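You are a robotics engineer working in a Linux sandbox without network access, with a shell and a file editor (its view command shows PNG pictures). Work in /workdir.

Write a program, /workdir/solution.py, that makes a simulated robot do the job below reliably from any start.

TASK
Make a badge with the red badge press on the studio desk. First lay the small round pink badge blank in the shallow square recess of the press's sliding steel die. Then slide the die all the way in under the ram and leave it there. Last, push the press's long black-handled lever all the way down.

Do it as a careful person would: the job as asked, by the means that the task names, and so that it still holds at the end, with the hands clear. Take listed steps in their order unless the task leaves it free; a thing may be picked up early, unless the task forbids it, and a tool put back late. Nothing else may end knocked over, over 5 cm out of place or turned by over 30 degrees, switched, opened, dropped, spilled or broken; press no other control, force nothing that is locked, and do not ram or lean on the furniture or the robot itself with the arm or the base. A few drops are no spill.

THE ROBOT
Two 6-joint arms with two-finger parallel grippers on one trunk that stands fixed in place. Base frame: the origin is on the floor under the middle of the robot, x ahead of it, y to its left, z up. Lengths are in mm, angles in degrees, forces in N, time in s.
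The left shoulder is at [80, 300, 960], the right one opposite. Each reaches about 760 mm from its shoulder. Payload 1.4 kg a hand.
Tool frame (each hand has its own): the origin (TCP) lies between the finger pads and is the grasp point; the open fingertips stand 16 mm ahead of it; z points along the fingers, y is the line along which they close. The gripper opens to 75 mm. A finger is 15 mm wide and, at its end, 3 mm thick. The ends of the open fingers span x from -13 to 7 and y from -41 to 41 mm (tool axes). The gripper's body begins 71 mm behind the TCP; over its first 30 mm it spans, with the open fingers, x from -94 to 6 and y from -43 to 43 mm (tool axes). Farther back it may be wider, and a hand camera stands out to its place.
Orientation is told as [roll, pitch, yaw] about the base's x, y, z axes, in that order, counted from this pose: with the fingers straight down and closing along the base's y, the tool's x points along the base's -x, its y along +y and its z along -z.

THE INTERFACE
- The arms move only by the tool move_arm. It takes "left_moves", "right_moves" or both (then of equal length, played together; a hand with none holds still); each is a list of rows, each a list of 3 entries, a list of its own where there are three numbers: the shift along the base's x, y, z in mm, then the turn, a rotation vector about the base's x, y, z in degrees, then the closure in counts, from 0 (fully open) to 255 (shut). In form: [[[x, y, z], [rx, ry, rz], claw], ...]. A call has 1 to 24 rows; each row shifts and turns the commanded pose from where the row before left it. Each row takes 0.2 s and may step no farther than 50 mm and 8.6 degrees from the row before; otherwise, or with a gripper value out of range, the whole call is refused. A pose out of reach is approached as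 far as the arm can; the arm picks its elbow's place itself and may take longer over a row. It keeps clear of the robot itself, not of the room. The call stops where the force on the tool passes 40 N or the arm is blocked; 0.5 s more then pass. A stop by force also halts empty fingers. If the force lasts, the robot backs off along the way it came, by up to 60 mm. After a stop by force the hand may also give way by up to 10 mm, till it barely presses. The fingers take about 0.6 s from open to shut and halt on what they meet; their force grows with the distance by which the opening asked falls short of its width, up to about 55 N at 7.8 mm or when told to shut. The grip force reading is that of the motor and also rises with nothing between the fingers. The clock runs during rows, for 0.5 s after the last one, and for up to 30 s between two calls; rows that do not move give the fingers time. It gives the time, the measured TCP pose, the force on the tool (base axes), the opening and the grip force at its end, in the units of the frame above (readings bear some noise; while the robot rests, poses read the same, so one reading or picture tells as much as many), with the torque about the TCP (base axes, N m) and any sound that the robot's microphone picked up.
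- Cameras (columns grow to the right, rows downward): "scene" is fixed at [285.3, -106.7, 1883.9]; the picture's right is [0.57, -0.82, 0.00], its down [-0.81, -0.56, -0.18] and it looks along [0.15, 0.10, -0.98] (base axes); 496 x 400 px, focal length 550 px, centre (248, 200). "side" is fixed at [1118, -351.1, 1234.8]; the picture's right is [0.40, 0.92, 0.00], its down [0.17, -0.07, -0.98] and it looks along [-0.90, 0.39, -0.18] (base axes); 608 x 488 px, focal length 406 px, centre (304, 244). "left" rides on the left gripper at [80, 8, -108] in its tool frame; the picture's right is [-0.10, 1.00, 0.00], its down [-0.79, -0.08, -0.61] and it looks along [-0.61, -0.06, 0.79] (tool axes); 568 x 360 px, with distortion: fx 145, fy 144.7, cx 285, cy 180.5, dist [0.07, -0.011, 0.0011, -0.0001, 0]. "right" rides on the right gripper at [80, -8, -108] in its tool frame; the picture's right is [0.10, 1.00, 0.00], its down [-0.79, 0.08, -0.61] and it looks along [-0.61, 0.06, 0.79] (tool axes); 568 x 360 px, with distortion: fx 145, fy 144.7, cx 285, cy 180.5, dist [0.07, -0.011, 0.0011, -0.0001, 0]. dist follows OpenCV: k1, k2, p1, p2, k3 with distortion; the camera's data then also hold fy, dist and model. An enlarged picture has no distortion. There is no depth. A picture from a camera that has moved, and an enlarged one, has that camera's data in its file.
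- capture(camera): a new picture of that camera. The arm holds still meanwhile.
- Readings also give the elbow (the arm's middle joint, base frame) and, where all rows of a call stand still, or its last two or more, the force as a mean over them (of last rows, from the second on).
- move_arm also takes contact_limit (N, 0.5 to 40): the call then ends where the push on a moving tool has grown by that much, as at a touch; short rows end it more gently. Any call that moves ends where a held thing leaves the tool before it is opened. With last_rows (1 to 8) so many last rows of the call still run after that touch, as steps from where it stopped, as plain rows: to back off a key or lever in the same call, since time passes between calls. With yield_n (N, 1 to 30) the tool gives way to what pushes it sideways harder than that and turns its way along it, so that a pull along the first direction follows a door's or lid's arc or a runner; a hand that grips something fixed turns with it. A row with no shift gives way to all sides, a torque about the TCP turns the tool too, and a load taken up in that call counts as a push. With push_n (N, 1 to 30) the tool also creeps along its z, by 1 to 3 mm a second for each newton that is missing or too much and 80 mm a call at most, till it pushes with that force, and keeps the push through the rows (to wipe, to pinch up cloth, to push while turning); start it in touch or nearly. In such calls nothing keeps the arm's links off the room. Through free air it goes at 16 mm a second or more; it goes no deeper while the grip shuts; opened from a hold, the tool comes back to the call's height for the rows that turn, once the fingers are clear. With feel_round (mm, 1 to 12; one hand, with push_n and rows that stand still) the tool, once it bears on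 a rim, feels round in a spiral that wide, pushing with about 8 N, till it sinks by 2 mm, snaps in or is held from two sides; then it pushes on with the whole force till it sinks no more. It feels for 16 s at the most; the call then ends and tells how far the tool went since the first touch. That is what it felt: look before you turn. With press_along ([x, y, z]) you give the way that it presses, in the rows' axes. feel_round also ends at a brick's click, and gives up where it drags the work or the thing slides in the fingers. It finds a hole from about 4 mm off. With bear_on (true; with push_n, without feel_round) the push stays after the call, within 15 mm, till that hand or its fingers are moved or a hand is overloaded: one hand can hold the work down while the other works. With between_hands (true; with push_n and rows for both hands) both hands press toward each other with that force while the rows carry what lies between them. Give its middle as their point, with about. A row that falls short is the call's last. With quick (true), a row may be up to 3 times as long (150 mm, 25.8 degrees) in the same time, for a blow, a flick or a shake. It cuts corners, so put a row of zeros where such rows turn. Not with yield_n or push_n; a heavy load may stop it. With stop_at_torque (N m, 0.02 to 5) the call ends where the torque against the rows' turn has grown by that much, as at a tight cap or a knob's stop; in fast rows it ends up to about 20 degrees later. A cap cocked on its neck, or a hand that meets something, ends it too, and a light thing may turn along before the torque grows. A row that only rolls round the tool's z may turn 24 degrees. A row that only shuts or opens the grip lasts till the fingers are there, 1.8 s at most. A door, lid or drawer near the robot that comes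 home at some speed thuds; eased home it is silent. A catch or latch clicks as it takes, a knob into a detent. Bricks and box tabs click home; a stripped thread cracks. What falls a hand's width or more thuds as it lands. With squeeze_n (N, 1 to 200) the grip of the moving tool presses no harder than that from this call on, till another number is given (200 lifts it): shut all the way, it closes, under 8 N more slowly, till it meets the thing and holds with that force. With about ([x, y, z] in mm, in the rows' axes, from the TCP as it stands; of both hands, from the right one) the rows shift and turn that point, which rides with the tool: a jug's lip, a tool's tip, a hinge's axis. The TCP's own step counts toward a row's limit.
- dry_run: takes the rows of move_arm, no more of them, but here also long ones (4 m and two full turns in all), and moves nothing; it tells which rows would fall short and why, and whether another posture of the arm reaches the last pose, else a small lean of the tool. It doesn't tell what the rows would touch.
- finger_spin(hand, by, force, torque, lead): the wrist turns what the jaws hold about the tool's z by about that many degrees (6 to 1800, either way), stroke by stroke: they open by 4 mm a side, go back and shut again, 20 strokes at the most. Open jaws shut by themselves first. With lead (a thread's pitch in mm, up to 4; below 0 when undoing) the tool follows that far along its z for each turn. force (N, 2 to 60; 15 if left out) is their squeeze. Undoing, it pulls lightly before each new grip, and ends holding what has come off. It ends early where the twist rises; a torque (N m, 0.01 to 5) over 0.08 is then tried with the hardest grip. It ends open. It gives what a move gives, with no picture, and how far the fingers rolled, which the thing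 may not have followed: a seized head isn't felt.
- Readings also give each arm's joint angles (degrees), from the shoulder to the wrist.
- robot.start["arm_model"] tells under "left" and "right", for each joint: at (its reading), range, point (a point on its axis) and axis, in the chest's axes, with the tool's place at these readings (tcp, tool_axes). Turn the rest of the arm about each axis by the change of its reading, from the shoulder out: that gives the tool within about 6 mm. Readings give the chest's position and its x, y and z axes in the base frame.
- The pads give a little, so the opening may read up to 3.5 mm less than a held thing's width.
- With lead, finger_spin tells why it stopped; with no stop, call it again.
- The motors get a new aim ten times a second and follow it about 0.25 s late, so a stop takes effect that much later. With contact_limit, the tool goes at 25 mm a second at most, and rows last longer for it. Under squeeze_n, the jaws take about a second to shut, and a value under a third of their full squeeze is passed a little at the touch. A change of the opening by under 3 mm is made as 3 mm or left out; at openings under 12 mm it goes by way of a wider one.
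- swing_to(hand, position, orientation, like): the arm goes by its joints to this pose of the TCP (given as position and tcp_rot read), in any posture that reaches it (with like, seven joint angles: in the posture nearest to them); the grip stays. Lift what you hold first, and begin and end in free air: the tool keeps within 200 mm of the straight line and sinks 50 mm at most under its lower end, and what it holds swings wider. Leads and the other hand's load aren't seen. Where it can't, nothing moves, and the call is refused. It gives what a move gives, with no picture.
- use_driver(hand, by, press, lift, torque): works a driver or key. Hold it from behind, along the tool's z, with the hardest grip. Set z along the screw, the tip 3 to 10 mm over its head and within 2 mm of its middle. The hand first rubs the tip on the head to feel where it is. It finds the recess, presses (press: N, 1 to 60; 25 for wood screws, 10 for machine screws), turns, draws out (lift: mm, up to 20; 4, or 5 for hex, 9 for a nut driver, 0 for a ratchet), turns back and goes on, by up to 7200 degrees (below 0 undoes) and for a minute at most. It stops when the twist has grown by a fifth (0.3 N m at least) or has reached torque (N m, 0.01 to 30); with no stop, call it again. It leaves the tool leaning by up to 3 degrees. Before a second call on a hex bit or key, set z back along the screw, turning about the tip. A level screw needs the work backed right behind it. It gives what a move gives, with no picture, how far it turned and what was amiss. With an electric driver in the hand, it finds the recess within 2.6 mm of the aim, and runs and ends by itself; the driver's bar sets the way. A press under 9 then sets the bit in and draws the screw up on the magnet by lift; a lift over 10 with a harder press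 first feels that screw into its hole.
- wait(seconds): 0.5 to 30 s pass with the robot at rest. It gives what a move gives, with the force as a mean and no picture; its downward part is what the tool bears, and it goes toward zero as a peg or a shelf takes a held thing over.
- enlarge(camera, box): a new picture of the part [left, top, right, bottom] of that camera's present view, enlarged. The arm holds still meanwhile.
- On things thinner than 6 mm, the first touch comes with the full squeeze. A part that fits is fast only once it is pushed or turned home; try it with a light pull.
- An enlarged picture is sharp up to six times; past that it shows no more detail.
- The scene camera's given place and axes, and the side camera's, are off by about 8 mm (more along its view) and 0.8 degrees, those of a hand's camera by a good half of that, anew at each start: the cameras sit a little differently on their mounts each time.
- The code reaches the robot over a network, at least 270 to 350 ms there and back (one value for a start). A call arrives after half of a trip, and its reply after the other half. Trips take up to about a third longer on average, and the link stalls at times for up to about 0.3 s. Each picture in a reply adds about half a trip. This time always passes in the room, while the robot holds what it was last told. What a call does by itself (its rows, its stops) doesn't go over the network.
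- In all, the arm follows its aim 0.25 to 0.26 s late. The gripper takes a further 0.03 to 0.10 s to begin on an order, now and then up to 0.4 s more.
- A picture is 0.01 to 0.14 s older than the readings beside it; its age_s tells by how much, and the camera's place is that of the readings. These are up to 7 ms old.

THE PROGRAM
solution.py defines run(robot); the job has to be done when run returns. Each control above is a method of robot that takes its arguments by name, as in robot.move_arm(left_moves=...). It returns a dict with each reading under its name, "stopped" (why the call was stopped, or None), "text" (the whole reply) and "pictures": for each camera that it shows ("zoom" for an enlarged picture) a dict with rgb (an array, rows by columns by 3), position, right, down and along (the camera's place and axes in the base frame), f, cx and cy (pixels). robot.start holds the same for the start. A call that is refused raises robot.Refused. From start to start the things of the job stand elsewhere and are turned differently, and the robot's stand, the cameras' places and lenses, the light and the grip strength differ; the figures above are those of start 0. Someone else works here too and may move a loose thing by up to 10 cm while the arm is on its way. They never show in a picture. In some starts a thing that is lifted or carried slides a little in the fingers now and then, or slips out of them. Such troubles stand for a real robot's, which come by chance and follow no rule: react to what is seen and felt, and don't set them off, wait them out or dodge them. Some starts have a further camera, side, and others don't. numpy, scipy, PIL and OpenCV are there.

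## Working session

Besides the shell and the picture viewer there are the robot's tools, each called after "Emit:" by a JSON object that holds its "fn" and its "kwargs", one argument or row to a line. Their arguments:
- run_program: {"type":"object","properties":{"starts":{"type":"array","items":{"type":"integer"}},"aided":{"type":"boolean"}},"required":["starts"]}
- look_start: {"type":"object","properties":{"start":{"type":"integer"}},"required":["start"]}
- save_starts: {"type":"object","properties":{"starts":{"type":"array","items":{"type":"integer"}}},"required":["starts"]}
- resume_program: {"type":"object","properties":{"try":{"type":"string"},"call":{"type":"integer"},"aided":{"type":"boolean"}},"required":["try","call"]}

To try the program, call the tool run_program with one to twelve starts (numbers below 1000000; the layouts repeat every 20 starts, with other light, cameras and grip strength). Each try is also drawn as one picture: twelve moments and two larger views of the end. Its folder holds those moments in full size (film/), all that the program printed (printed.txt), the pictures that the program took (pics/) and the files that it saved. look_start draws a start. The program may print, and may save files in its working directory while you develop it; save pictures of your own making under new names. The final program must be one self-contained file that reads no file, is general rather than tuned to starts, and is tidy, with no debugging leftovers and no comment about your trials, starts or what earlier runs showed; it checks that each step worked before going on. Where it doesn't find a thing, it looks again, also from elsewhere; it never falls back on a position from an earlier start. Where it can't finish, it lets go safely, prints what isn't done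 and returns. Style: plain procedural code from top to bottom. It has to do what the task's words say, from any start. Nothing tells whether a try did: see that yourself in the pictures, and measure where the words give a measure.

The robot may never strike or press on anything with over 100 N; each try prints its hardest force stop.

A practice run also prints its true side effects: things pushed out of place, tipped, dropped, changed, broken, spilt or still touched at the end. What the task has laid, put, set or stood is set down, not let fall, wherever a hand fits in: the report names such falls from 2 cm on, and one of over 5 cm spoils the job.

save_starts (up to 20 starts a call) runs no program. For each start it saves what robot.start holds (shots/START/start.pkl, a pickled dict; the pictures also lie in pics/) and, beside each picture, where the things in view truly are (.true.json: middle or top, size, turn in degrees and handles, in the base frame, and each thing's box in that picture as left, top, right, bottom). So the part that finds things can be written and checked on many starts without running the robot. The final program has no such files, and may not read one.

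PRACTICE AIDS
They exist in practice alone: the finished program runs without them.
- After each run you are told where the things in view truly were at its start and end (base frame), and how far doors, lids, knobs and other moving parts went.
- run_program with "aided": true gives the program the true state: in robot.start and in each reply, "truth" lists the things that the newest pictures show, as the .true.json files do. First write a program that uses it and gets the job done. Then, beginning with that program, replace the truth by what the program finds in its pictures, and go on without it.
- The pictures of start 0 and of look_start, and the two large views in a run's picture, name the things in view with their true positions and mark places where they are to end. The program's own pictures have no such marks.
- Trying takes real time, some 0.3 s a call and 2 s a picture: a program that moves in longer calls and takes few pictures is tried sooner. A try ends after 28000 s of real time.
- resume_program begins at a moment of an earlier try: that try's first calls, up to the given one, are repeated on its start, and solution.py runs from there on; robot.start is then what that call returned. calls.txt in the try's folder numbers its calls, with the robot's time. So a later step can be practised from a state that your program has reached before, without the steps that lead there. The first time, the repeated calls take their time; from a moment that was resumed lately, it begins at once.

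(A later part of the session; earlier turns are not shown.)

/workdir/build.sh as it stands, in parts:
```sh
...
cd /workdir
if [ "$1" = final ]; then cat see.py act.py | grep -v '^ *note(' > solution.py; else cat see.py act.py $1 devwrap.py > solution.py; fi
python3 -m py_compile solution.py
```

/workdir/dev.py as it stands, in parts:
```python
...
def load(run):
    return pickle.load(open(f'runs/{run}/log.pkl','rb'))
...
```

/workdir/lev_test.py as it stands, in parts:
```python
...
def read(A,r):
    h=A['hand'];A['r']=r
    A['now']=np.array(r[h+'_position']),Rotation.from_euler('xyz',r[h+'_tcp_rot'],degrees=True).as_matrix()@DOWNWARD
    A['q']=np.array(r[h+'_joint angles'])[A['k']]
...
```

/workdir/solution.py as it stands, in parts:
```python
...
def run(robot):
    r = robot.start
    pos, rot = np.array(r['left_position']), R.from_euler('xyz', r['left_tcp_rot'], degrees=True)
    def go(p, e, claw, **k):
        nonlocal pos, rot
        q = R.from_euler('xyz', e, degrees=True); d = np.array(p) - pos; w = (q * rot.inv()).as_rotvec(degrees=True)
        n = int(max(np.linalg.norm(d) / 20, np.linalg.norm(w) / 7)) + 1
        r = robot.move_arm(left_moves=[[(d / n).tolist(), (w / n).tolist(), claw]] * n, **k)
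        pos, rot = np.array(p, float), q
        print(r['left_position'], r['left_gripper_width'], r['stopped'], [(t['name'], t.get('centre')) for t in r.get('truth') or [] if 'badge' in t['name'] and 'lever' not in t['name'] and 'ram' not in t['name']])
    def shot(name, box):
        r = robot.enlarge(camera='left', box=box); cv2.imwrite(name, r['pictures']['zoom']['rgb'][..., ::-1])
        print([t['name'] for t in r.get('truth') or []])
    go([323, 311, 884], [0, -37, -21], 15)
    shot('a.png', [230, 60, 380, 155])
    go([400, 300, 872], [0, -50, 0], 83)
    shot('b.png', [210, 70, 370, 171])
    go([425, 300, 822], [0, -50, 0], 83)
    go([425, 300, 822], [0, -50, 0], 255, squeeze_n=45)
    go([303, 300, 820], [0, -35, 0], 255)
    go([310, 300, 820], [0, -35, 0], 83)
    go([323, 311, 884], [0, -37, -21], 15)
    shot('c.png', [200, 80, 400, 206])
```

Emit:
{"fn": "resume_program", "kwargs": {
  "try": "036_start222",
  "call": 183,
  "aided": true
}}

```text
start 222: the program ran to its end; ended at 293 s after 10 calls; force stops 0; side effects: none; picture: runs/038_start222/film.png
truly, at the start (base frame, mm): badge blank middle [405.0, 434.0, 747.0], turned 153.0 degrees; badge press die cup top [360.0, 300.0, 782.0], turned -90.0 degrees; badge press die middle [355.0, 300.0, 774.0], slid to 0.0 (shut 0.0, open 115.0); badge press lever middle [439.0, 300.0, 1084.0], turned to -0.0 degrees (shut 0.0, open 55.0); plectrum middle [290.0, 161.0, 746.0], turned -90.0 degrees; badge press ram middle [475.0, 300.0, 845.0], slid to 0.0 (shut 0.0, open 29.0); badge press middle [440.0, 300.0, 840.0], turned -90.0 degrees; keyboard pitch wheel middle [521.0, 492.0, 804.0], turned to -0.0 degrees (shut -40.0, open 40.0); keyboard modulation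 wheel middle [542.0, 492.0, 804.0], turned to -0.0 degrees (shut -40.0, open 40.0); c two key middle [570.0, 488.0, 798.0], slid to -0.0 (shut 0.0, open 9.0); d two key middle [595.0, 481.0, 798.0], slid to -0.0 (shut 0.0, open 9.0); c sharp two key middle [584.0, 519.0, 804.0], slid to -0.0 (shut 0.0, open 9.0); e two key middle [620.0, 488.0, 798.0], slid to -0.0 (shut 0.0, open 9.0); d sharp two key middle [607.0, 519.0, 804.0], slid to -0.0 (shut 0.0, open 9.0); f two key middle [641.0, 488.0, 798.0], slid to -0.0 (shut 0.0, open 9.0); g two key middle [666.0, 481.0, 798.0], slid to -0.0 (shut 0.0, open 9.0)
truly, at the end (base frame, mm): badge blank middle [25550.0, -57500.0, -99998.0], turned 155.0 degrees; badge press die cup top [473.0, 300.0, 782.0], turned -90.0 degrees; badge press die middle [468.0, 300.0, 774.0], slid to 112.8 (shut 0.0, open 115.0); badge press lever middle [439.0, 300.0, 1084.0], turned to -0.0 degrees (shut 0.0, open 55.0); badge press ram middle [475.0, 300.0, 845.0], slid to 0.0 (shut 0.0, open 29.0); badge press middle [440.0, 300.0, 840.0], turned -90.0 degrees; plectrum middle [290.0, 161.0, 746.0], turned -90.0 degrees; keyboard pitch wheel middle [521.0, 492.0, 804.0], turned to -0.0 degrees (shut -40.0, open 40.0); keyboard modulation wheel middle [542.0, 492.0, 804.0], turned to -0.0 degrees (shut -40.0, open 40.0); c two key middle [570.0, 488.0, 798.0], slid to -0.0 (shut 0.0, open 9.0); d two key middle [595.0, 481.0, 798.0], slid to -0.0 (shut 0.0, open 9.0); c sharp two key middle [584.0, 519.0, 804.0], slid to -0.0 (shut 0.0, open 9.0); e two key middle [620.0, 488.0, 798.0], slid to -0.0 (shut 0.0, open 9.0); d sharp two key middle [607.0, 519.0, 804.0], slid to -0.0 (shut 0.0, open 9.0); f two key middle [641.0, 488.0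, 798.0], slid to -0.0 (shut 0.0, open 9.0); g two key middle [666.0, 481.0, 798.0], slid to -0.0 (shut 0.0, open 9.0)
truly, parts that move: badge press die slides from 0 (shut) to 115 (open) mm: 0 at the start, 0 to 115 on the way, 112.8 at the end; badge press lever turns from 0 (shut) to 55 (open) degrees: -0 at the start, -0 to -0 on the way, -0 at the end; badge press ram slides from 0 (shut) to 29 (open) mm: 0 at the start, 0 to 0 on the way, 0 at the end; keyboard pitch wheel turns from -40 (shut) to 40 (open) degrees: -0 at the start, -0 to -0 on the way, -0 at the end; keyboard modulation wheel turns from -40 (shut) to 40 (open) degrees: -0 at the start, -0 to -0 on the way, -0 at the end; c two key slides from 0 (shut) to 9 (open) mm: -0 at the start, -0 to -0 on the way, -0 at the end; d two key slides from 0 (shut) to 9 (open) mm: -0 at the start, -0 to -0 on the way, -0 at the end; c sharp two key slides from 0 (shut) to 9 (open) mm: -0 at the start, -0 to -0 on the way, -0 at the end
[323.1, 310.0, 888.1] 71.8 None [('badge blank', [25550.0, -57500.0, -99998.0]), ('badge press die cup', None), ('badge press die', [471.0, 300.0, 774.0]), ('badge press', [440.0, 300.0, 840.0])]
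['badge blank', 'badge press die cup', 'badge press die', 'badge press lever', 'badge press ram', 'badge press', 'plectrum', 'keyboard pitch wheel', 'keyboard modulation wheel', 'c two key', 'd two key', 'c sharp two key', 'e two key', 'd sharp two key', 'f two key', 'g two key']
[399.3, 299.6, 876.3] 50.8 None [('badge blank', [25550.0, -57500.0, -99998.0]), ('badge press die cup', None), ('badge press die', [471.0, 300.0, 774.0]), ('badge press', [440.0, 300.0, 840.0])]
['badge blank', 'badge press die cup', 'badge press die', 'badge press lever', 'badge press ram', 'badge press', 'plectrum', 'keyboard pitch wheel', 'keyboard modulation wheel', 'c two key', 'd two key', 'c sharp two key', 'e two key', 'd sharp two key', 'f two key', 'g two key']
[420.4, 299.1, 821.7] 50.8 None [('badge blank', [25550.0, -57500.0, -99998.0]), ('badge press die cup', None), ('badge press die', [471.0, 300.0, 774.0]), ('badge press', [440.0, 300.0, 840.0])]
[426.0, 299.1, 825.3] 0.0 None [('badge blank', [25550.0, -57500.0, -99998.0]), ('badge press die cup', None), ('badge press die', [470.0, 300.0, 774.0]), ('badge press', [440.0, 300.0, 840.0])]
[321.9, 299.2, 819.4] 0.0 None [('badge blank', [25550.0, -57500.0, -99998.0]), ('badge press die cup', None), ('badge press die', [468.0, 300.0, 774.0]), ('badge press', [440.0, 300.0, 840.0])]
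[324.4, 299.2, 817.5] 50.5 None [('badge blank', [25550.0, -57500.0, -99998.0]), ('badge press die cup', None), ('badge press die', [468.0, 300.0, 774.0]), ('badge press', [440.0, 300.0, 840.0])]
[336.9, 309.9, 881.2] 70.5 None [('badge blank', [25550.0, -57500.0, -99998.0]), ('badge press die cup', None), ('badge press die', [468.0, 300.0, 774.0]), ('badge press', [440.0, 300.0, 840.0])]
['badge blank', 'badge press die cup', 'badge press die', 'badge press lever', 'badge press ram', 'badge press', 'plectrum', 'keyboard pitch wheel', 'keyboard modulation wheel', 'c two key', 'd two key', 'c sharp two key', 'e two key', 'd sharp two key', 'f two key', 'g two key']
```

```bash
cd /workdir; python3 - <<'E'
import pickle, cv2, numpy as np
L=pickle.load(open('runs/036_start222/log.pkl','rb'))
before=np.ascontiguousarray(L[159][2]['pictures']['zoom']['rgb'][...,::-1])
ims=[before]+[cv2.imread(f'runs/038_start222/{n}.png') for n in 'abc']
ims=[cv2.resize(i,(640,406)) for i in ims]
cv2.imwrite('pics/m.png',np.vstack([np.hstack(ims[:2]),np.hstack(ims[2:])]))
E
```

```text
(no output)
```

View /workdir/pics/m.png

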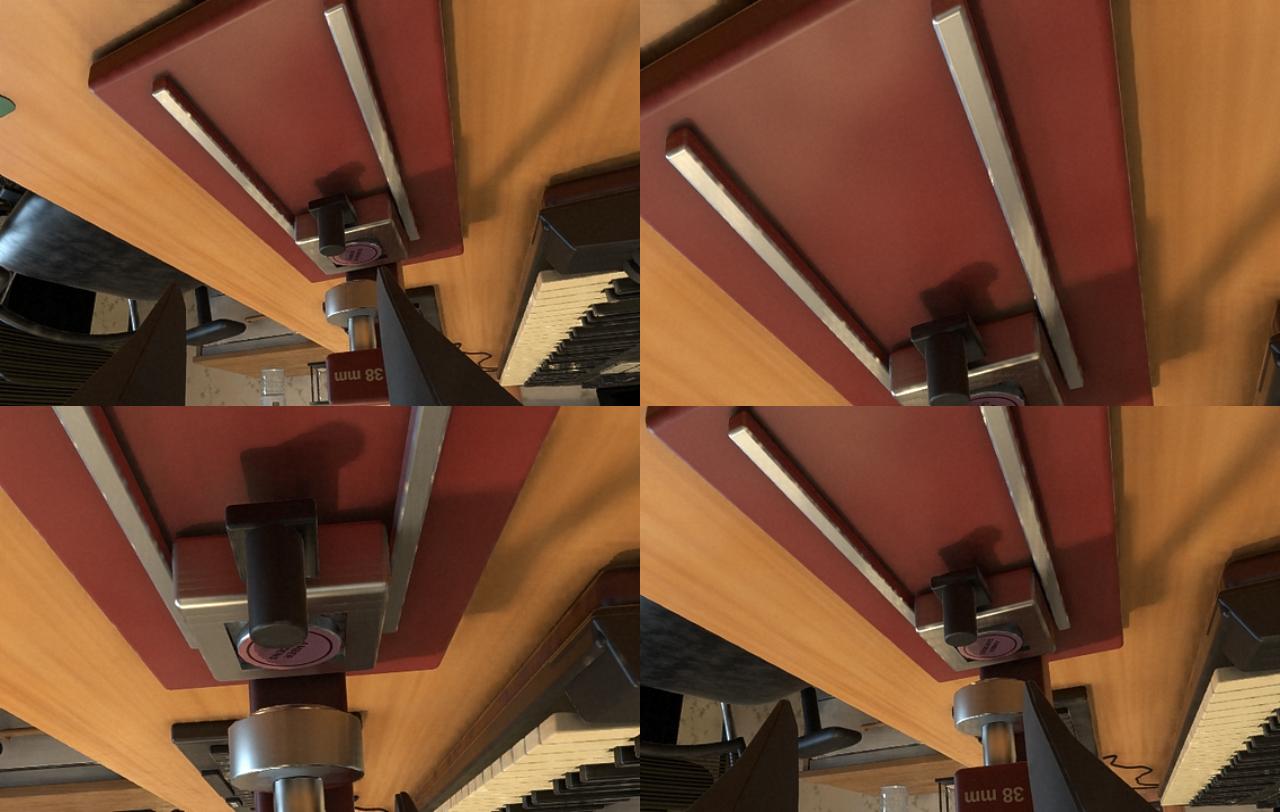

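```bash
cd /workdir; python3 - <<'E'
import pickle, cv2, numpy as np
L=pickle.load(open('runs/036_start222/log.pkl','rb'))
before=np.ascontiguousarray(L[159][2]['pictures']['zoom']['rgb'][...,::-1]); print(before.shape)
c=cv2.imread('runs/038_start222/c.png'); b=cv2.imread('runs/038_start222/b.png'); s=np.ascontiguousarray(L[140][2]['pictures']['zoom']['rgb'][...,::-1])
def crop(im,x,y,r):
    h,w=im.shape[:2]; x,y,r=int(x*w),int(y*h),int(r*w)
    return cv2.resize(im[max(y-r,0):y+r,x-r:x+r],(400,400),interpolation=cv2.INTER_CUBIC)
cv2.imwrite('pics/m.png',np.hstack([crop(before,352/640,250/406,.09),crop(c,345/640,238/406,.11),crop(b,288/640,240/406,.15)]))
for r in ('251','205'):
    L=pickle.load(open(f'runs/036_start{r}/log.pkl','rb'))
    for i in range(len(L)-45,len(L)):
        n,k,x=L[i]
        if n=='enlarge' or i>len(L)-5 or L[i+1][0]=='enlarge': print(r,i,n,x.get('clock'),x.get('left_position'),x.get('left_tcp_rot'),k.get('box'))
E
```

```text
(357, 568, 3)
251 187 move_arm 303.3 [558.4, -46.8, 880.1] [0.7, -42.0, -67.3] None
251 188 enlarge None None None [175, 47, 424, 205]
251 190 move_arm 309.8 [546.7, -91.6, 1122.9] [88.1, 0.8, -135.5] None
251 191 enlarge None None None [0, 37, 338, 251]
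251 210 move_arm 349.5 [621.5, -167.2, 1119.2] [88.4, 0.2, -135.0] None
251 211 move_arm 352.7 [501.1, -47.1, 1048.5] [87.6, 0.1, -135.1] None
251 212 wait 383.8 [501.0, -45.8, 1048.7] [87.6, 0.1, -135.0] None
251 213 capture None None None None
205 115 move_arm 172.2 [485.0, -50.7, 883.1] [1.0, -35.2, -64.3] None
205 116 enlarge None None None [186, 68, 415, 213]
205 119 move_arm 179.4 [478.1, -100.5, 1154.3] [67.9, 0.4, -132.3] None
205 120 enlarge None None None [19, 52, 229, 185]
205 145 move_arm 227.2 [539.8, -156.8, 1110.7] [65.8, -2.7, -133.1] None
205 146 move_arm 230.0 [432.1, -54.0, 1071.9] [67.9, -2.2, -133.0] None
205 147 wait 260.9 [431.2, -53.9, 1071.6] [67.9, -2.2, -133.1] None
205 148 capture None None None None
```

View /workdir/pics/m.png

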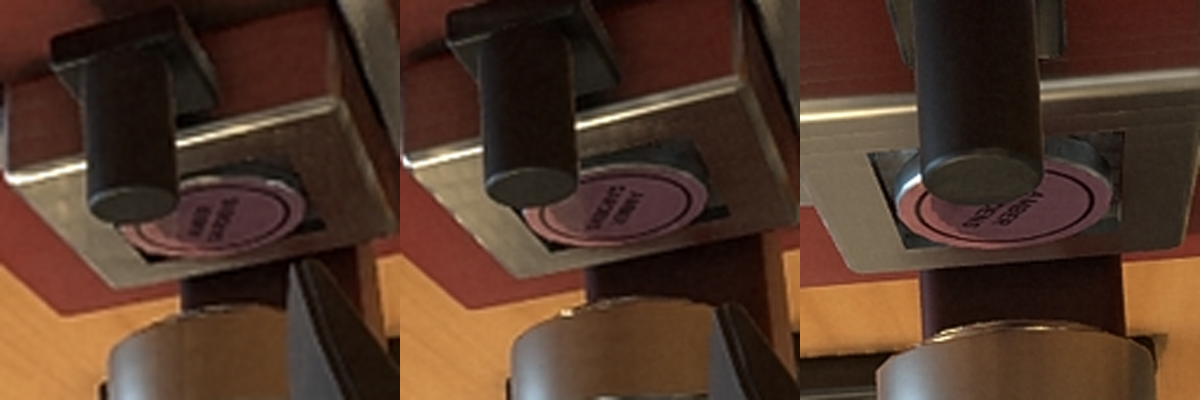

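```bash
cd /workdir; python3 - <<'E'
s=open('solution.py').read()
s=s[:s.index("    go([323, 311, 884]")]+'''    go([440, -20, 960], [30, -20, -95], 15)
    go([485, -51, 886], [1, -35, -64], 15)
    shot('a.png', [186, 68, 415, 213])
    shot('b.png', [265, 125, 360, 185])
'''
s=s.replace("print([t['name'] for t in r.get('truth') or []])","")
open('solution.py','w').write(s)
E
```

```text
(no output)
```

Emit:
{"fn": "resume_program", "kwargs": {
  "try": "036_start205",
  "call": 147,
  "aided": true
}}

```text
start 205: the program ran to its end; ended at 267 s after 4 calls; force stops 0; side effects: none; picture: runs/039_start205/film.png
truly, at the start (base frame, mm): badge blank middle [549.0, 150.0, 747.0], turned -34.0 degrees; badge press die cup top [502.0, -78.0, 782.0], turned -135.0 degrees; badge press die middle [499.0, -75.0, 774.0], slid to 0.0 (shut 0.0, open 115.0); badge press lever middle [558.0, -133.0, 1084.0], turned to -0.0 degrees (shut 0.0, open 55.0); plectrum middle [354.0, -126.0, 746.0], turned -135.0 degrees; badge press ram middle [583.0, -159.0, 845.0], slid to 0.0 (shut 0.0, open 29.0); badge press middle [559.0, -134.0, 840.0], turned -135.0 degrees; near monitor speaker middle [799.0, 279.0, 960.0], turned -14.0 degrees; speaker wedge middle [793.0, 254.0, 781.0], turned -14.0 degrees; space bar middle [768.0, -474.0, 764.0], slid to -0.0 (shut 0.0, open 2.0); keyboard pitch wheel middle [752.0, -56.0, 804.0], turned to -0.0 degrees (shut -40.0, open 40.0); keyboard modulation wheel middle [767.0, -71.0, 804.0], turned to -0.0 degrees (shut -40.0, open 40.0); c two key middle [784.0, -93.0, 798.0], slid to -0.0 (shut 0.0, open 9.0); d two key middle [796.0, -116.0, 798.0], slid to -0.0 (shut 0.0, open 9.0)
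truly, at the end (base frame, mm): badge blank middle [583.0, -158.0, 784.0], turned -72.0 degrees; badge press die cup top [583.0, -159.0, 782.0], turned -135.0 degrees; badge press die middle [580.0, -156.0, 774.0], slid to 115.0 (shut 0.0, open 115.0); badge press lever middle [558.0, -134.0, 1084.0], turned to -0.0 degrees (shut 0.0, open 55.0); badge press ram middle [583.0, -159.0, 845.0], slid to 0.0 (shut 0.0, open 29.0); badge press middle [559.0, -134.0, 840.0], turned -135.0 degrees; plectrum middle [354.0, -126.0, 746.0], turned -135.0 degrees; keyboard pitch wheel middle [752.0, -56.0, 804.0], turned to -0.0 degrees (shut -40.0, open 40.0); keyboard modulation wheel middle [767.0, -71.0, 804.0], turned to -0.0 degrees (shut -40.0, open 40.0); c two key middle [784.0, -93.0, 798.0], slid to -0.0 (shut 0.0, open 9.0); d two key middle [796.0, -116.0, 798.0], slid to -0.0 (shut 0.0, open 9.0); c sharp two key middle [815.0, -81.0, 804.0], slid to -0.0 (shut 0.0, open 9.0); e two key middle [819.0, -129.0, 798.0], slid to -0.0 (shut 0.0, open 9.0); d sharp two key middle [832.0, -98.0, 804.0], slid to -0.0 (shut 0.0, open 9.0); f two key middle [834.0, -143.0, 798.0], slid to -0.0 (shut 0.0, open 9.0); g two key middle [846.0, -166.0, 798.0], slid to -0.0 (shut 0.0, open 9.0)
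truly, parts that move: badge press die slides from 0 (shut) to 115 (open) mm: 0 at the start, 0 to 115 on the way, 115 at the end; badge press lever turns from 0 (shut) to 55 (open) degrees: -0 at the start, -0 to 51.2 on the way, -0 at the end; badge press ram slides from 0 (shut) to 29 (open) mm: 0 at the start, 0 to 27 on the way, 0 at the end; space bar slides from 0 (shut) to 2 (open) mm: -0 at the start, -0 to -0 on the way, -0 at the end; keyboard pitch wheel turns from -40 (shut) to 40 (open) degrees: -0 at the start, -0 to -0 on the way, -0 at the end; keyboard modulation wheel turns from -40 (shut) to 40 (open) degrees: -0 at the start, -0 to -0 on the way, -0 at the end; c two key slides from 0 (shut) to 9 (open) mm: -0 at the start, -0 to -0 on the way, -0 at the end; d two key slides from 0 (shut) to 9 (open) mm: -0 at the start, -0 to -0 on the way, -0 at the end
[438.1, -19.0, 968.7] 71.9 None [('badge blank', [583.0, -158.0, 784.0]), ('badge press die cup', None), ('badge press die', [580.0, -156.0, 774.0]), ('badge press', [559.0, -134.0, 840.0])]
[482.0, -48.3, 895.3] 71.9 None [('badge blank', [583.0, -158.0, 784.0]), ('badge press die cup', None), ('badge press die', [580.0, -156.0, 774.0]), ('badge press', [559.0, -134.0, 840.0])]
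```

```bash
cd /workdir; python3 - <<'E'
import pickle, cv2, numpy as np
L=pickle.load(open('runs/036_start205/log.pkl','rb'))
before=np.ascontiguousarray(L[116][2]['pictures']['zoom']['rgb'][...,::-1])
a=cv2.imread('runs/039_start205/a.png'); b=cv2.imread('runs/039_start205/b.png')
def crop(im):
    h,w=im.shape[:2]; return cv2.resize(im[int(.4*h):int(.85*h),int(.36*w):int(.76*w)],(568,402),interpolation=cv2.INTER_CUBIC)
cv2.imwrite('pics/m.png',np.hstack([crop(before),cv2.resize(b,(640,402))]))
E
```

```text
(no output)
```

View /workdir/pics/m.png

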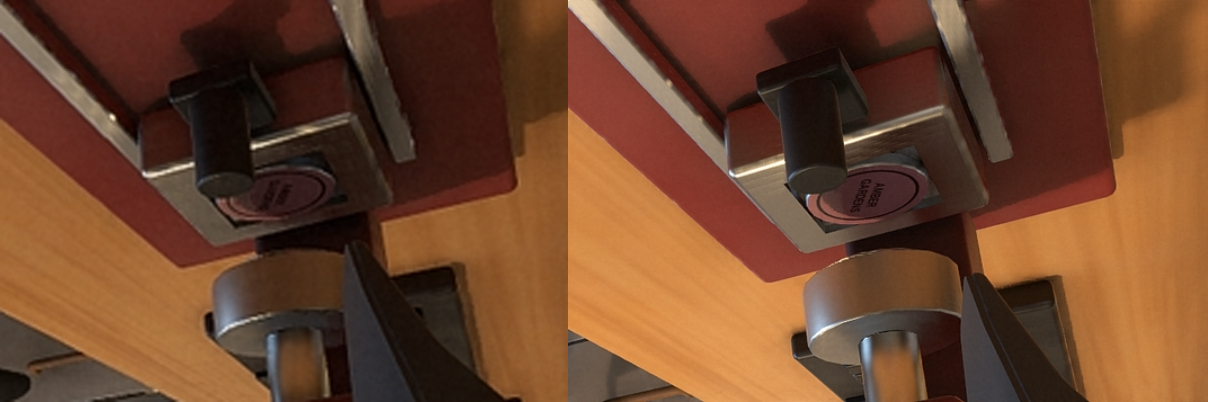

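```bash
cd /workdir; cat > t40.py <<'E'
import pickle,glob,sys,numpy as np
for d in sorted(sum([glob.glob(f'runs/{a}*') for a in sys.argv[1:]],[])):
    try: L=pickle.load(open(d+'/log.pkl','rb'))
    except Exception: continue
    rows=[]
    for n,k,r in L:
        t={t['name']:t for t in r.get('truth') or []}
        if 'clock' in r and 'badge press lever' in t and 'badge press ram' in t:
            rows.append((r['clock'],t['badge press lever']['now'],t['badge press ram']['now'],t['badge press die']['now'],t['badge blank']['centre'],r['left_contact_force'],t['badge blank']['yaw'], t['badge press ram']['centre']))
    low=[x for x in rows if x[1]>50]
    if not low: continue
    back=[x for x in rows if x[0]>low[-1][0] and x[1]<1]
    print(d[5:],'lever',max(x[1] for x in low),'ram',max(x[2] for x in low),'die',set(x[3] for x in low),'z',set(x[4][2] for x in low),'t %.0f'%(low[-1][0]-low[0][0]),'Fz',low[-1][5][2],'after %.0f'%(rows[-1][0]-back[0][0] if back else -1),'SWAP' if rows[-1][4][2]<0 else '')
E
python3 t40.py 024 025 026 031 032 033 034 036; python3 - <<'E'
import pickle
L=pickle.load(open('/workdir/runs/036_start222/log.pkl','rb'))
for t in L[180][2]['truth']:
    if 'badge' in t['name']: print(t)
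E
```

```text
024_start1 lever 51.2 ram 27.0 die {115.0} z {784.0} t 5 Fz 19.9 after 3 
024_start2 lever 51.2 ram 27.0 die {115.0} z {784.0} t 5 Fz 19.5 after 3 
024_start3 lever 51.2 ram 27.0 die {115.0} z {784.0} t 5 Fz 20.2 after 3 
024_start4 lever 51.2 ram 27.0 die {115.0} z {784.0} t 5 Fz 17.9 after 3 
025_start13 lever 51.2 ram 27.0 die {115.0} z {784.0} t 8 Fz 23.8 after 3 
025_start14 lever 51.2 ram 27.0 die {115.0} z {784.0} t 9 Fz 22.3 after 3 
025_start15 lever 51.2 ram 27.0 die {115.0} z {784.0} t 7 Fz 21.1 after 3 
025_start16 lever 51.2 ram 27.0 die {115.0} z {784.0} t 5 Fz 19.3 after 3 
025_start17 lever 51.2 ram 27.0 die {115.0} z {784.0} t 10 Fz 21.3 after 3 
025_start18 lever 51.2 ram 27.0 die {115.0} z {784.0} t 8 Fz 21.4 after 3 
025_start19 lever 51.2 ram 27.0 die {115.0} z {784.0} t 8 Fz 22.8 after 3 
025_start9 lever 51.2 ram 27.0 die {115.0} z {784.0} t 8 Fz 22.4 after 3 
026_start120 lever 51.2 ram 27.0 die {115.0} z {784.0} t 8 Fz 22.7 after 3 
026_start122 lever 51.2 ram 27.0 die {115.0} z {784.0} t 9 Fz 28.8 after 3 
026_start123 lever 51.2 ram 27.0 die {115.0} z {784.0} t 7 Fz 21.6 after 3 
026_start124 lever 51.2 ram 27.0 die {115.0} z {784.0} t 6 Fz 20.6 after 3 
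026_start125 lever 51.2 ram 27.0 die {115.0} z {784.0} t 8 Fz 22.5 after 3 
026_start126 lever 51.2 ram 27.0 die {115.0} z {784.0} t 7 Fz 21.2 after 3 
026_start127 lever 51.2 ram 27.0 die {115.0} z {784.0} t 8 Fz 22.4 after 3 
026_start128 lever 51.2 ram 27.0 die {115.0} z {784.0} t 8 Fz 21.1 after 3 
026_start129 lever 51.2 ram 27.0 die {115.0} z {784.0} t 7 Fz 21.3 after 3 
031_start204 lever 51.2 ram 27.0 die {115.0} z {784.0} t 5 Fz 19.0 after 3 
031_start217 lever 51.2 ram 27.0 die {115.0} z {784.0} t 8 Fz 19.6 after 3 
032_start205 lever 51.2 ram 27.0 die {115.0} z {784.0} t 11 Fz 26.7 after 3 
032_start206 lever 51.2 ram 27.0 die {115.0} z {784.0} t 7 Fz 20.4 after 3 
033_start227 lever 51.2 ram 27.0 die {115.0} z {784.0} t 8 Fz 22.0 after 3 
034_start208 lever 51.2 ram 27.0 die {115.0} z {784.0} t 8 Fz 23.4 after 3 
034_start222 lever 51.2 ram 27.0 die {115.0} z {784.0} t 9 Fz 27.5 after 3 SWAP
034_start237 lever 51.2 ram 27.0 die {115.0} z {784.0} t 8 Fz 20.0 after 3 
036_start205 lever 51.2 ram 27.0 die {115.0} z {784.0} t 14 Fz 26.9 after 34 
036_start206 lever 51.2 ram 27.0 die {115.0} z {784.0} t 5 Fz 20.8 after 34 
036_start222 lever 51.2 ram 27.0 die {115.0} z {784.0} t 9 Fz 27.2 after 34 SWAP
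036_start251 lever 51.2 ram 27.0 die {115.0} z {784.0} t 8 Fz 19.7 after 34 
{'name': 'badge blank', 'centre': [475.0, 300.0, 784.0], 'size': [39.0, 39.0, 4.0], 'yaw': 155.0, 'tilt': 0, 'foot_top_z': [782.0, 786.0]}
{'name': 'badge press die cup', 'top': [475.0, 300.0, 782.0], 'size': [41.0, 41.0], 'yaw': -90.0}
{'name': 'badge press die', 'centre': [471.0, 300.0, 774.0], 'handles': [[420.0, 300.0, 797.0]], 'moves': 'slides', 'axis': [1.0, 0.0, 0.0], 'now': 115.0, 'shut_open': [0.0, 115.0]}
{'name': 'badge press lever', 'centre': [362.0, 300.0, 948.0], 'handles': [[311.0, 300.0, 951.0]], 'moves': 'turns', 'axis': [0.0, -1.0, 0.0], 'pivot': [542.0, 300.0, 935.0], 'now': 51.2, 'shut_open': [0.0, 55.0]}
{'name': 'badge press ram', 'centre': [475.0, 300.0, 818.0], 'moves': 'slides', 'axis': [0.0, 0.0, -1.0], 'now': 27.0, 'shut_open': [0.0, 29.0]}
{'name': 'badge press', 'centre': [440.0, 300.0, 840.0], 'size': [150.0, 280.0, 190.0], 'yaw': -90.0, 'tilt': 0, 'foot_top_z': [745.0, 935.0]}
```

```bash
cd /workdir; python3 - <<'E'
import pickle
for s in (222,205,206,251):
    L=pickle.load(open(f'/workdir/runs/036_start{s}/log.pkl','rb'))
    print(s,[ (i,l) for i,(n,k,r) in enumerate(L) for l in r['text'].split('\n') if 'sound' in l or 'heard' in l or 'click' in l][:5])
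    for i in range(len(L)-12,len(L)-1):
        n,k,r=L[i]; t={t['name']:t for t in r['truth']}
        print(i,r['clock'],t['badge press lever']['now'],r['left_position'],r['left_tcp_rot'],r['left_contact_force'],r['left_ft_torque'],len(k.get('left_moves',[])))
E
```

```text
222 []
174 256.6 50.9 [322.1, 271.3, 904.2] [20.1, -0.3, -90.3] [-3.7, -0.3, 11.4] [-0.15, -0.04, -0.12] 2
175 258.3 51.1 [321.5, 270.9, 903.2] [20.0, -0.3, -90.2] [-5.2, 0.8, 15.1] [-0.25, 0.02, -0.22] 4
176 259.8 51.1 [320.9, 270.7, 901.5] [19.8, -0.3, -90.2] [-4.1, 0.2, 18.2] [-0.25, 0.12, -0.27] 3
177 261.2 51.2 [320.5, 270.5, 899.8] [19.5, -0.3, -90.2] [-5.2, 1.4, 19.1] [-0.38, 0.1, -0.22] 3
178 262.7 51.2 [320.4, 270.6, 899.3] [19.6, -0.4, -90.2] [-5.1, -0.8, 23.1] [-0.3, 0.07, -0.16] 3
179 264.1 51.2 [319.1, 270.5, 898.0] [19.4, -0.5, -90.2] [-5.3, -0.1, 24.7] [-0.39, 0.18, -0.21] 3
180 265.6 51.2 [318.6, 270.6, 896.9] [19.4, -0.5, -90.1] [-6.7, 1.7, 27.2] [-0.45, 0.08, -0.29] 3
181 271.2 9.9 [391.0, 269.2, 1050.4] [42.2, -0.8, -89.6] [0.4, 0.5, -1.9] [-0.07, 0.18, 0.02] 24
182 274.1 -0.0 [433.0, 268.2, 1099.9] [48.4, -1.0, -90.3] [-4.1, 0.2, -2.6] [-0.11, 0.0, 0.03] 10
183 277.1 -0.0 [303.7, 275.2, 1104.4] [49.1, -0.6, -90.2] [1.5, -0.2, 4.8] [0.05, 0.08, 0.0] 11
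184 308.0 -0.0 [303.0, 275.3, 1103.1] [49.0, -0.6, -90.2] [0.5, 0.1, 1.6] [0.0, 0.02, -0.04] 0
205 []
137 208.1 51.2 [451.0, -72.8, 900.6] [18.2, -1.7, -133.0] [-4.4, 2.9, 19.6] [0.3, -0.09, 0.03] 4
138 209.8 51.2 [450.0, -72.0, 898.1] [17.8, -1.6, -133.0] [-4.5, 1.1, 22.5] [0.22, -0.1, -0.06] 4
139 211.4 51.2 [449.5, -71.3, 896.6] [17.6, -1.6, -133.0] [-5.8, 2.0, 24.0] [0.26, -0.13, 0.05] 4
140 213.1 51.2 [448.5, -70.8, 891.3] [17.1, -1.4, -133.0] [-6.0, 3.6, 24.5] [0.24, -0.23, -0.03] 4
141 214.5 51.2 [448.9, -71.3, 891.1] [17.5, -1.4, -133.0] [-3.2, 1.0, 27.2] [0.21, -0.13, -0.03] 3
142 216.0 51.2 [448.9, -71.3, 891.1] [17.5, -1.4, -133.0] [-3.8, 0.6, 27.3] [0.23, -0.11, -0.07] 3
143 217.4 51.2 [448.9, -71.3, 891.1] [17.5, -1.4, -133.0] [-3.9, 0.7, 26.9] [0.22, -0.1, -0.05] 3
144 223.1 19.8 [490.3, -106.3, 1023.2] [38.8, -1.2, -133.0] [-6.2, 4.6, 3.6] [0.05, -0.08, 0.09] 24
145 227.2 -0.0 [539.8, -156.8, 1110.7] [65.8, -2.7, -133.1] [2.7, -2.9, 2.0] [0.11, 0.07, -0.04] 16
146 230.0 -0.0 [432.1, -54.0, 1071.9] [67.9, -2.2, -133.0] [5.1, -5.2, 1.5] [0.09, 0.05, -0.02] 10
147 260.9 -0.0 [431.2, -53.9, 1071.6] [67.9, -2.2, -133.1] [2.6, -2.2, -0.9] [0.06, 0.06, -0.02] 0
206 []
111 173.9 35.2 [508.9, -131.2, 974.9] [39.2, -1.2, -135.7] [-7.0, 7.8, 6.2] [0.02, 0.07, -0.03] 2
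112 175.3 42.6 [498.9, -121.6, 942.9] [32.0, -1.1, -135.5] [0.4, -1.0, 10.2] [0.1, 0.22, -0.03] 2
113 176.6 48.2 [494.2, -117.7, 918.9] [28.8, -1.1, -135.4] [-1.0, 0.7, 12.4] [0.02, 0.0, -0.16] 2
114 178.3 51.0 [492.2, -115.9, 906.4] [26.9, -1.2, -135.4] [-1.7, 0.1, 12.9] [0.06, 0.03, -0.03] 4
115 180.2 51.1 [492.3, -117.3, 904.9] [28.2, -1.4, -135.3] [-0.9, -0.6, 17.0] [0.06, 0.3, -0.02] 5
116 181.9 51.1 [491.5, -117.5, 903.7] [28.1, -1.7, -135.2] [-3.4, 1.7, 17.3] [0.14, 0.32, 0.01] 4
117 183.5 51.2 [491.6, -117.2, 903.1] [28.3, -1.7, -135.3] [-2.9, 0.5, 20.8] [0.15, 0.34, -0.01] 3
118 189.2 16.5 [533.4, -151.7, 1036.6] [53.1, -0.7, -135.8] [-2.3, 1.4, -0.6] [0.25, 0.24, 0.08] 24
119 193.1 -0.0 [578.9, -196.2, 1131.1] [87.3, -1.3, -135.6] [-0.8, -0.1, -0.5] [0.11, 0.05, 0.02] 15
120 196.2 -0.0 [465.7, -86.5, 1058.3] [87.7, -1.3, -135.9] [5.3, -4.5, 0.5] [0.09, 0.16, -0.06] 11
121 227.1 -0.0 [464.7, -86.2, 1058.1] [87.7, -1.3, -136.0] [2.9, -1.7, -0.9] [0.0, 0.07, -0.03] 0
251 []
202 330.4 42.8 [540.9, -85.6, 937.2] [33.6, 0.1, -134.3] [-4.8, 3.3, 12.6] [-0.11, -0.05, -0.18] 1
203 331.7 51.1 [534.3, -80.2, 902.6] [28.8, 0.0, -134.3] [-4.5, 3.4, 13.5] [-0.31, -0.11, -0.29] 2
204 333.6 51.1 [534.5, -80.1, 901.6] [29.1, -0.1, -134.1] [-7.2, 4.8, 16.0] [-0.21, -0.05, -0.25] 5
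205 335.2 51.1 [534.0, -79.9, 900.8] [29.0, -0.2, -134.0] [-4.3, 3.2, 19.3] [-0.22, 0.11, -0.25] 4
206 337.0 51.2 [534.1, -79.9, 900.1] [29.2, -0.2, -134.0] [-4.4, 3.4, 21.2] [-0.12, 0.12, -0.18] 4
207 338.5 51.2 [534.0, -80.0, 899.9] [29.1, -0.3, -133.9] [-8.7, 6.4, 19.3] [-0.19, 0.08, -0.25] 3
208 339.9 51.2 [533.8, -80.0, 899.9] [28.9, -0.3, -133.9] [-8.9, 7.3, 19.7] [-0.26, -0.01, -0.3] 3
209 345.6 14.4 [580.3, -122.2, 1035.6] [55.6, 1.1, -135.1] [-7.7, 7.1, -1.8] [0.13, 0.15, 0.09] 24
210 349.5 -0.0 [621.5, -167.2, 1119.2] [88.4, 0.2, -135.0] [-6.3, 6.4, -0.9] [0.07, 0.1, -0.05] 14
211 352.7 -0.0 [501.1, -47.1, 1048.5] [87.6, 0.1, -135.1] [1.3, -3.6, -1.1] [0.07, 0.08, 0.01] 12
212 383.8 -0.0 [501.0, -45.8, 1048.7] [87.6, 0.1, -135.0] [2.6, -2.0, -1.5] [0.06, 0.03, 0.01] 0
```

```bash
cd /workdir; cat > x_hard.py <<'E'
import numpy as np, cv2
def run(robot):
    def show(r):
        t = {t['name']: t for t in r['truth']}
        print(r['clock'], t['badge press lever']['now'], t['badge press ram']['now'], t['badge blank']['centre'], r['left_position'], r['left_contact_force'], r['stopped'], [l for l in r['text'].split('\n') if l.startswith(('hear', 'sound'))])
        return r
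    claw = 153
    for _ in range(9):
        r = show(robot.move_arm(left_moves=[[[0, 0, -4], [0, 0, 0], claw]] * 2 + [[[0, 0, 0], [0, 0, 0], claw]] * 2))
        if r['stopped'] or np.linalg.norm(r['left_contact_force']) > 36: break
    t = {t['name']: t for t in r['truth']}
    a = np.array(t['badge press die']['axis'])
    for d in (0, 0, 4, 14, 20, 30, 30):
        show(robot.move_arm(left_moves=[[(a * d / 4 + [0, 0, 10]).tolist(), [0, 0, 0], 10]] * 4))
    for _ in range(2): show(robot.wait(seconds=3))
E
cp x_hard.py solution.py
```

```text
(no output)
```

Emit:
{"fn": "resume_program", "kwargs": {
  "try": "036_start206",
  "call": 117,
  "aided": true
}}

```text
start 206: the program ran to its end; ended at 207 s after 13 calls; force stops 0; side effects: badger lever is still touched; picture: runs/040_start206/film.png
truly, at the start (base frame, mm): badge blank middle [583.0, 89.0, 747.0], turned -159.0 degrees; badge press die cup top [537.0, -113.0, 782.0], turned -135.0 degrees; badge press die middle [534.0, -110.0, 774.0], slid to 0.0 (shut 0.0, open 115.0); badge press lever middle [593.0, -169.0, 1084.0], turned to -0.0 degrees (shut 0.0, open 55.0); plectrum middle [389.0, -162.0, 746.0], turned -135.0 degrees; badge press ram middle [619.0, -194.0, 845.0], slid to 0.0 (shut 0.0, open 29.0); badge press middle [594.0, -170.0, 840.0], turned -135.0 degrees; near monitor speaker middle [834.0, 244.0, 960.0], turned -14.0 degrees; keyboard pitch wheel middle [787.0, -91.0, 804.0], turned to -0.0 degrees (shut -40.0, open 40.0)
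truly, at the end (base frame, mm): badge blank middle [620.0, -195.0, 784.0], turned 168.0 degrees; badge press die cup top [619.0, -194.0, 782.0], turned -135.0 degrees; badge press die middle [616.0, -191.0, 774.0], slid to 115.0 (shut 0.0, open 115.0); badge press lever middle [556.0, -132.0, 1027.0], turned to 24.8 degrees (shut 0.0, open 55.0); badge press ram middle [619.0, -194.0, 832.0], slid to 13.1 (shut 0.0, open 29.0); badge press middle [594.0, -170.0, 840.0], turned -135.0 degrees; plectrum middle [389.0, -162.0, 746.0], turned -135.0 degrees; keyboard pitch wheel middle [787.0, -91.0, 804.0], turned to -0.0 degrees (shut -40.0, open 40.0); keyboard modulation wheel middle [802.0, -106.0, 804.0], turned to -0.0 degrees (shut -40.0, open 40.0); c two key middle [819.0, -129.0, 798.0], slid to -0.0 (shut 0.0, open 9.0); d two key middle [832.0, -152.0, 798.0], slid to -0.0 (shut 0.0, open 9.0); c sharp two key middle [850.0, -116.0, 804.0], slid to -0.0 (shut 0.0, open 9.0); e two key middle [855.0, -164.0, 798.0], slid to -0.0 (shut 0.0, open 9.0); d sharp two key middle [867.0, -133.0, 804.0], slid to -0.0 (shut 0.0, open 9.0); f two key middle [869.0, -178.0, 798.0], slid to -0.0 (shut 0.0, open 9.0); g two key middle [881.0, -201.0, 798.0], slid to -0.0 (shut 0.0, open 9.0)
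truly, parts that move: badge press die slides from 0 (shut) to 115 (open) mm: 0 at the start, 0 to 115 on the way, 115 at the end; badge press lever turns from 0 (shut) to 55 (open) degrees: -0 at the start, -0 to 51.2 on the way, 24.8 at the end; badge press ram slides from 0 (shut) to 29 (open) mm: 0 at the start, 0 to 27 on the way, 13.1 at the end; keyboard pitch wheel turns from -40 (shut) to 40 (open) degrees: -0 at the start, -0 to -0 on the way, -0 at the end; keyboard modulation wheel turns from -40 (shut) to 40 (open) degrees: -0 at the start, -0 to -0 on the way, -0 at the end; c two key slides from 0 (shut) to 9 (open) mm: -0 at the start, -0 to -0 on the way, -0 at the end; d two key slides from 0 (shut) to 9 (open) mm: -0 at the start, -0 to -0 on the way, -0 at the end; c sharp two key slides from 0 (shut) to 9 (open) mm: -0 at the start, -0 to -0 on the way, -0 at the end
185.2 51.2 27.0 [620.0, -195.0, 784.0] [491.7, -118.0, 902.8] [-4.0, 3.0, 22.8] None []
187.0 51.2 27.0 [620.0, -195.0, 784.0] [491.6, -117.7, 900.7] [-4.5, 2.5, 23.9] None []
188.7 51.2 27.0 [620.0, -195.0, 784.0] [491.7, -118.1, 899.7] [-5.2, 3.9, 25.7] None []
190.4 44.8 23.6 [620.0, -195.0, 784.0] [500.9, -122.7, 936.9] [-4.0, 3.5, 8.5] stopped in row 4 (left hand): the arm was blocked (hand on something outside); the commanded pose is now the measured one []
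192.1 28.4 15.0 [620.0, -195.0, 784.0] [506.5, -128.6, 990.5] [-5.9, 6.8, 4.8] None []
193.7 24.6 13.0 [620.0, -195.0, 784.0] [509.7, -132.2, 1003.5] [0.1, 1.0, 1.3] None []
194.8 24.6 13.0 [620.0, -195.0, 784.0] [509.9, -132.6, 1004.2] [1.1, -0.3, 2.2] None []
196.1 25.0 13.2 [620.0, -195.0, 784.0] [508.6, -132.1, 1004.2] [1.7, -0.8, 0.2] None []
197.2 25.0 13.2 [620.0, -195.0, 784.0] [508.3, -131.7, 1002.9] [0.2, -0.6, 1.7] None []
198.3 25.0 13.2 [620.0, -195.0, 784.0] [508.2, -131.9, 1003.2] [2.3, -1.2, 0.6] None []
199.4 24.9 13.1 [620.0, -195.0, 784.0] [508.6, -131.4, 1003.1] [1.5, 0.0, 2.1] None []
203.4 24.9 13.1 [620.0, -195.0, 784.0] [508.6, -131.7, 1003.2] [-0.2, -0.2, 0.5] None []
207.3 24.8 13.1 [620.0, -195.0, 784.0] [508.6, -131.9, 1003.4] [1.1, -0.9, 1.4] None []
```

```bash
cd /workdir; cat > mk_hard.py <<'E'
import pickle,sys,numpy as np
run,call,mode=sys.argv[1],int(sys.argv[2]),sys.argv[3]
L=pickle.load(open(f'runs/{run}/log.pkl','rb'))
rest=[(np.round(np.array([r[0]+r[1]+[r[2]] for r in k['left_moves']]),3).tolist()) for n,k,r in L[call+1:call+4] if n=='move_arm']
open('solution.py','w').write(f'''import numpy as np
REST={rest}
def run(robot):
    def show(r):
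        t = {{t['name']: t for t in r['truth']}}
        print(r['clock'], t['badge press lever']['now'], t['badge press ram']['now'], t['badge blank']['centre'], r['left_position'], r['left_contact_force'], r['stopped'], [l for l in r['text'].split('\\n') if l.startswith(('hear', 'sound'))])
        return r
    claw = 153; still = [[0, 0, 0], [0, 0, 0], claw]
    def mv(d, n=1, **k): return show(robot.move_arm(left_moves=[[list(d), [0, 0, 0], claw]] * n, **k))
    {mode}
    for rows in REST:
        show(robot.move_arm(left_moves=[[r[:3], r[3:6], int(r[6])] for r in rows]))
    show(robot.wait(seconds=5))
''')
E
python3 mk_hard.py 036_start206 117 "mv([0,0,-4],6); mv([0,0,0],5); mv([0,0,4],6)"
```

```text
(no output)
```

Emit:
{"fn": "resume_program", "kwargs": {
  "try": "036_start206",
  "call": 117,
  "aided": true
}}

```text
start 206: the program crashed; ended at 186 s after 1 calls; force stops 0; side effects: badger lever is still touched; picture: runs/041_start206/film.png
truly, at the start (base frame, mm): badge blank middle [583.0, 89.0, 747.0], turned -159.0 degrees; badge press die cup top [537.0, -113.0, 782.0], turned -135.0 degrees; badge press die middle [534.0, -110.0, 774.0], slid to 0.0 (shut 0.0, open 115.0); badge press lever middle [593.0, -169.0, 1084.0], turned to -0.0 degrees (shut 0.0, open 55.0); plectrum middle [389.0, -162.0, 746.0], turned -135.0 degrees; badge press ram middle [619.0, -194.0, 845.0], slid to 0.0 (shut 0.0, open 29.0); badge press middle [594.0, -170.0, 840.0], turned -135.0 degrees; near monitor speaker middle [834.0, 244.0, 960.0], turned -14.0 degrees; keyboard pitch wheel middle [787.0, -91.0, 804.0], turned to -0.0 degrees (shut -40.0, open 40.0)
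truly, at the end (base frame, mm): badge press die middle [616.0, -191.0, 774.0], slid to 115.0 (shut 0.0, open 115.0); badge press lever middle [539.0, -114.0, 948.0], turned to 51.2 degrees (shut 0.0, open 55.0); badge press ram middle [619.0, -194.0, 818.0], slid to 27.0 (shut 0.0, open 29.0); badge press middle [594.0, -170.0, 840.0], turned -135.0 degrees; plectrum middle [389.0, -162.0, 746.0], turned -135.0 degrees; keyboard pitch wheel middle [787.0, -91.0, 804.0], turned to -0.0 degrees (shut -40.0, open 40.0); keyboard modulation wheel middle [802.0, -106.0, 804.0], turned to -0.0 degrees (shut -40.0, open 40.0); c two key middle [819.0, -129.0, 798.0], slid to -0.0 (shut 0.0, open 9.0); d two key middle [832.0, -152.0, 798.0], slid to -0.0 (shut 0.0, open 9.0); c sharp two key middle [850.0, -116.0, 804.0], slid to -0.0 (shut 0.0, open 9.0); e two key middle [855.0, -164.0, 798.0], slid to -0.0 (shut 0.0, open 9.0); d sharp two key middle [867.0, -133.0, 804.0], slid to -0.0 (shut 0.0, open 9.0); keyboard rec button middle [914.0, -54.0, 814.0], slid to -0.0 (shut 0.0, open 2.0)
truly, parts that move: badge press die slides from 0 (shut) to 115 (open) mm: 0 at the start, 0 to 115 on the way, 115 at the end; badge press lever turns from 0 (shut) to 55 (open) degrees: -0 at the start, -0 to 51.2 on the way, 51.2 at the end; badge press ram slides from 0 (shut) to 29 (open) mm: 0 at the start, 0 to 27 on the way, 27 at the end; keyboard pitch wheel turns from -40 (shut) to 40 (open) degrees: -0 at the start, -0 to -0 on the way, -0 at the end; keyboard modulation wheel turns from -40 (shut) to 40 (open) degrees: -0 at the start, -0 to -0 on the way, -0 at the end; c two key slides from 0 (shut) to 9 (open) mm: -0 at the start, -0 to -0 on the way, -0 at the end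; d two key slides from 0 (shut) to 9 (open) mm: -0 at the start, -0 to -0 on the way, -0 at the end; c sharp two key slides from 0 (shut) to 9 (open) mm: -0 at the start, -0 to -0 on the way, -0 at the end
Traceback (most recent call last):
  File "solution.py", line 10, in run
    mv([0,0,-4],6); mv([0,0,0],5); mv([0,0,4],6)
    ~~^^^^^^^^^^^^
  File "solution.py", line 9, in mv
    def mv(d, n=1, **k): return show(robot.move_arm(left_moves=[[list(d), [0, 0, 0], claw]] * n, **k))
                                ~~~~^^^^^^^^^^^^^^^^^^^^^^^^^^^^^^^^^^^^^^^^^^^^^^^^^^^^^^^^^^^^^^^^^^
  File "solution.py", line 6, in show
    print(r['clock'], t['badge press lever']['now'], t['badge press ram']['now'], t['badge blank']['centre'], r['left_position'], r['left_contact_force'], r['stopped'], [l for l in r['text'].split('\n') if l.startswith(('hear', 'sound'))])
                                                                                  ~^^^^^^^^^^^^^^^
KeyError: 'badge blank'
```

```bash
cd /workdir; sed -i "s/t\['badge blank'\]\['centre'\]/t.get('badge blank', {{}}).get('centre')/; s/    show(robot.wait(seconds=5))/    robot.wait(seconds=5); robot.capture(camera='scene'); show(robot.wait(seconds=1))/" mk_hard.py; python3 mk_hard.py 036_start206 117 "mv([0,0,-4],6); mv([0,0,0],5); mv([0,0,4],6)"; grep -c get solution.py
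```

```text
1
```

Emit:
{"fn": "resume_program", "kwargs": {
  "try": "036_start206",
  "call": 117,
  "aided": true
}}

```text
start 206: the program ran to its end; ended at 211 s after 9 calls; force stops 0; side effects: none; picture: runs/042_start206/film.png
truly, at the start (base frame, mm): badge blank middle [583.0, 89.0, 747.0], turned -159.0 degrees; badge press die cup top [537.0, -113.0, 782.0], turned -135.0 degrees; badge press die middle [534.0, -110.0, 774.0], slid to 0.0 (shut 0.0, open 115.0); badge press lever middle [593.0, -169.0, 1084.0], turned to -0.0 degrees (shut 0.0, open 55.0); plectrum middle [389.0, -162.0, 746.0], turned -135.0 degrees; badge press ram middle [619.0, -194.0, 845.0], slid to 0.0 (shut 0.0, open 29.0); badge press middle [594.0, -170.0, 840.0], turned -135.0 degrees; near monitor speaker middle [834.0, 244.0, 960.0], turned -14.0 degrees; keyboard pitch wheel middle [787.0, -91.0, 804.0], turned to -0.0 degrees (shut -40.0, open 40.0)
truly, at the end (base frame, mm): badge press die middle [616.0, -191.0, 774.0], slid to 115.0 (shut 0.0, open 115.0); badge press lever middle [593.0, -169.0, 1084.0], turned to -0.0 degrees (shut 0.0, open 55.0); badge press ram middle [619.0, -195.0, 845.0], slid to 0.0 (shut 0.0, open 29.0); badge press middle [594.0, -170.0, 840.0], turned -135.0 degrees; plectrum middle [389.0, -162.0, 746.0], turned -135.0 degrees; keyboard pitch wheel middle [787.0, -91.0, 804.0], turned to -0.0 degrees (shut -40.0, open 40.0); keyboard modulation wheel middle [802.0, -106.0, 804.0], turned to -0.0 degrees (shut -40.0, open 40.0); c two key middle [819.0, -129.0, 798.0], slid to -0.0 (shut 0.0, open 9.0); d two key middle [832.0, -152.0, 798.0], slid to -0.0 (shut 0.0, open 9.0)
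truly, parts that move: badge press die slides from 0 (shut) to 115 (open) mm: 0 at the start, 0 to 115 on the way, 115 at the end; badge press lever turns from 0 (shut) to 55 (open) degrees: -0 at the start, -0 to 51.2 on the way, -0 at the end; badge press ram slides from 0 (shut) to 29 (open) mm: 0 at the start, 0 to 27 on the way, 0 at the end; keyboard pitch wheel turns from -40 (shut) to 40 (open) degrees: -0 at the start, -0 to -0 on the way, -0 at the end; keyboard modulation wheel turns from -40 (shut) to 40 (open) degrees: -0 at the start, -0 to -0 on the way, -0 at the end; c two key slides from 0 (shut) to 9 (open) mm: -0 at the start, -0 to -0 on the way, -0 at the end; d two key slides from 0 (shut) to 9 (open) mm: -0 at the start, -0 to -0 on the way, -0 at the end; c sharp two key slides from 0 (shut) to 9 (open) mm: -0 at the start, -0 to -0 on the way, -0 at the end
185.6 51.2 27.0 None [491.8, -118.0, 899.7] [-6.0, 3.6, 26.0] None []
187.5 51.2 27.0 None [491.7, -117.9, 899.6] [-5.7, 3.3, 24.6] None []
189.6 51.2 27.0 None [491.5, -117.3, 903.2] [-7.2, 5.7, 18.8] None []
195.3 16.3 8.6 None [533.8, -152.1, 1037.5] [5.4, -6.5, 2.8] None []
199.4 -0.0 0.0 None [579.0, -196.8, 1132.9] [2.7, -2.9, 1.3] None []
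202.4 -0.0 0.0 None [464.6, -85.2, 1055.7] [3.6, -3.4, -1.3] None []
210.8 -0.0 0.0 None [464.1, -85.1, 1056.5] [2.9, -2.6, -0.4] None []
```

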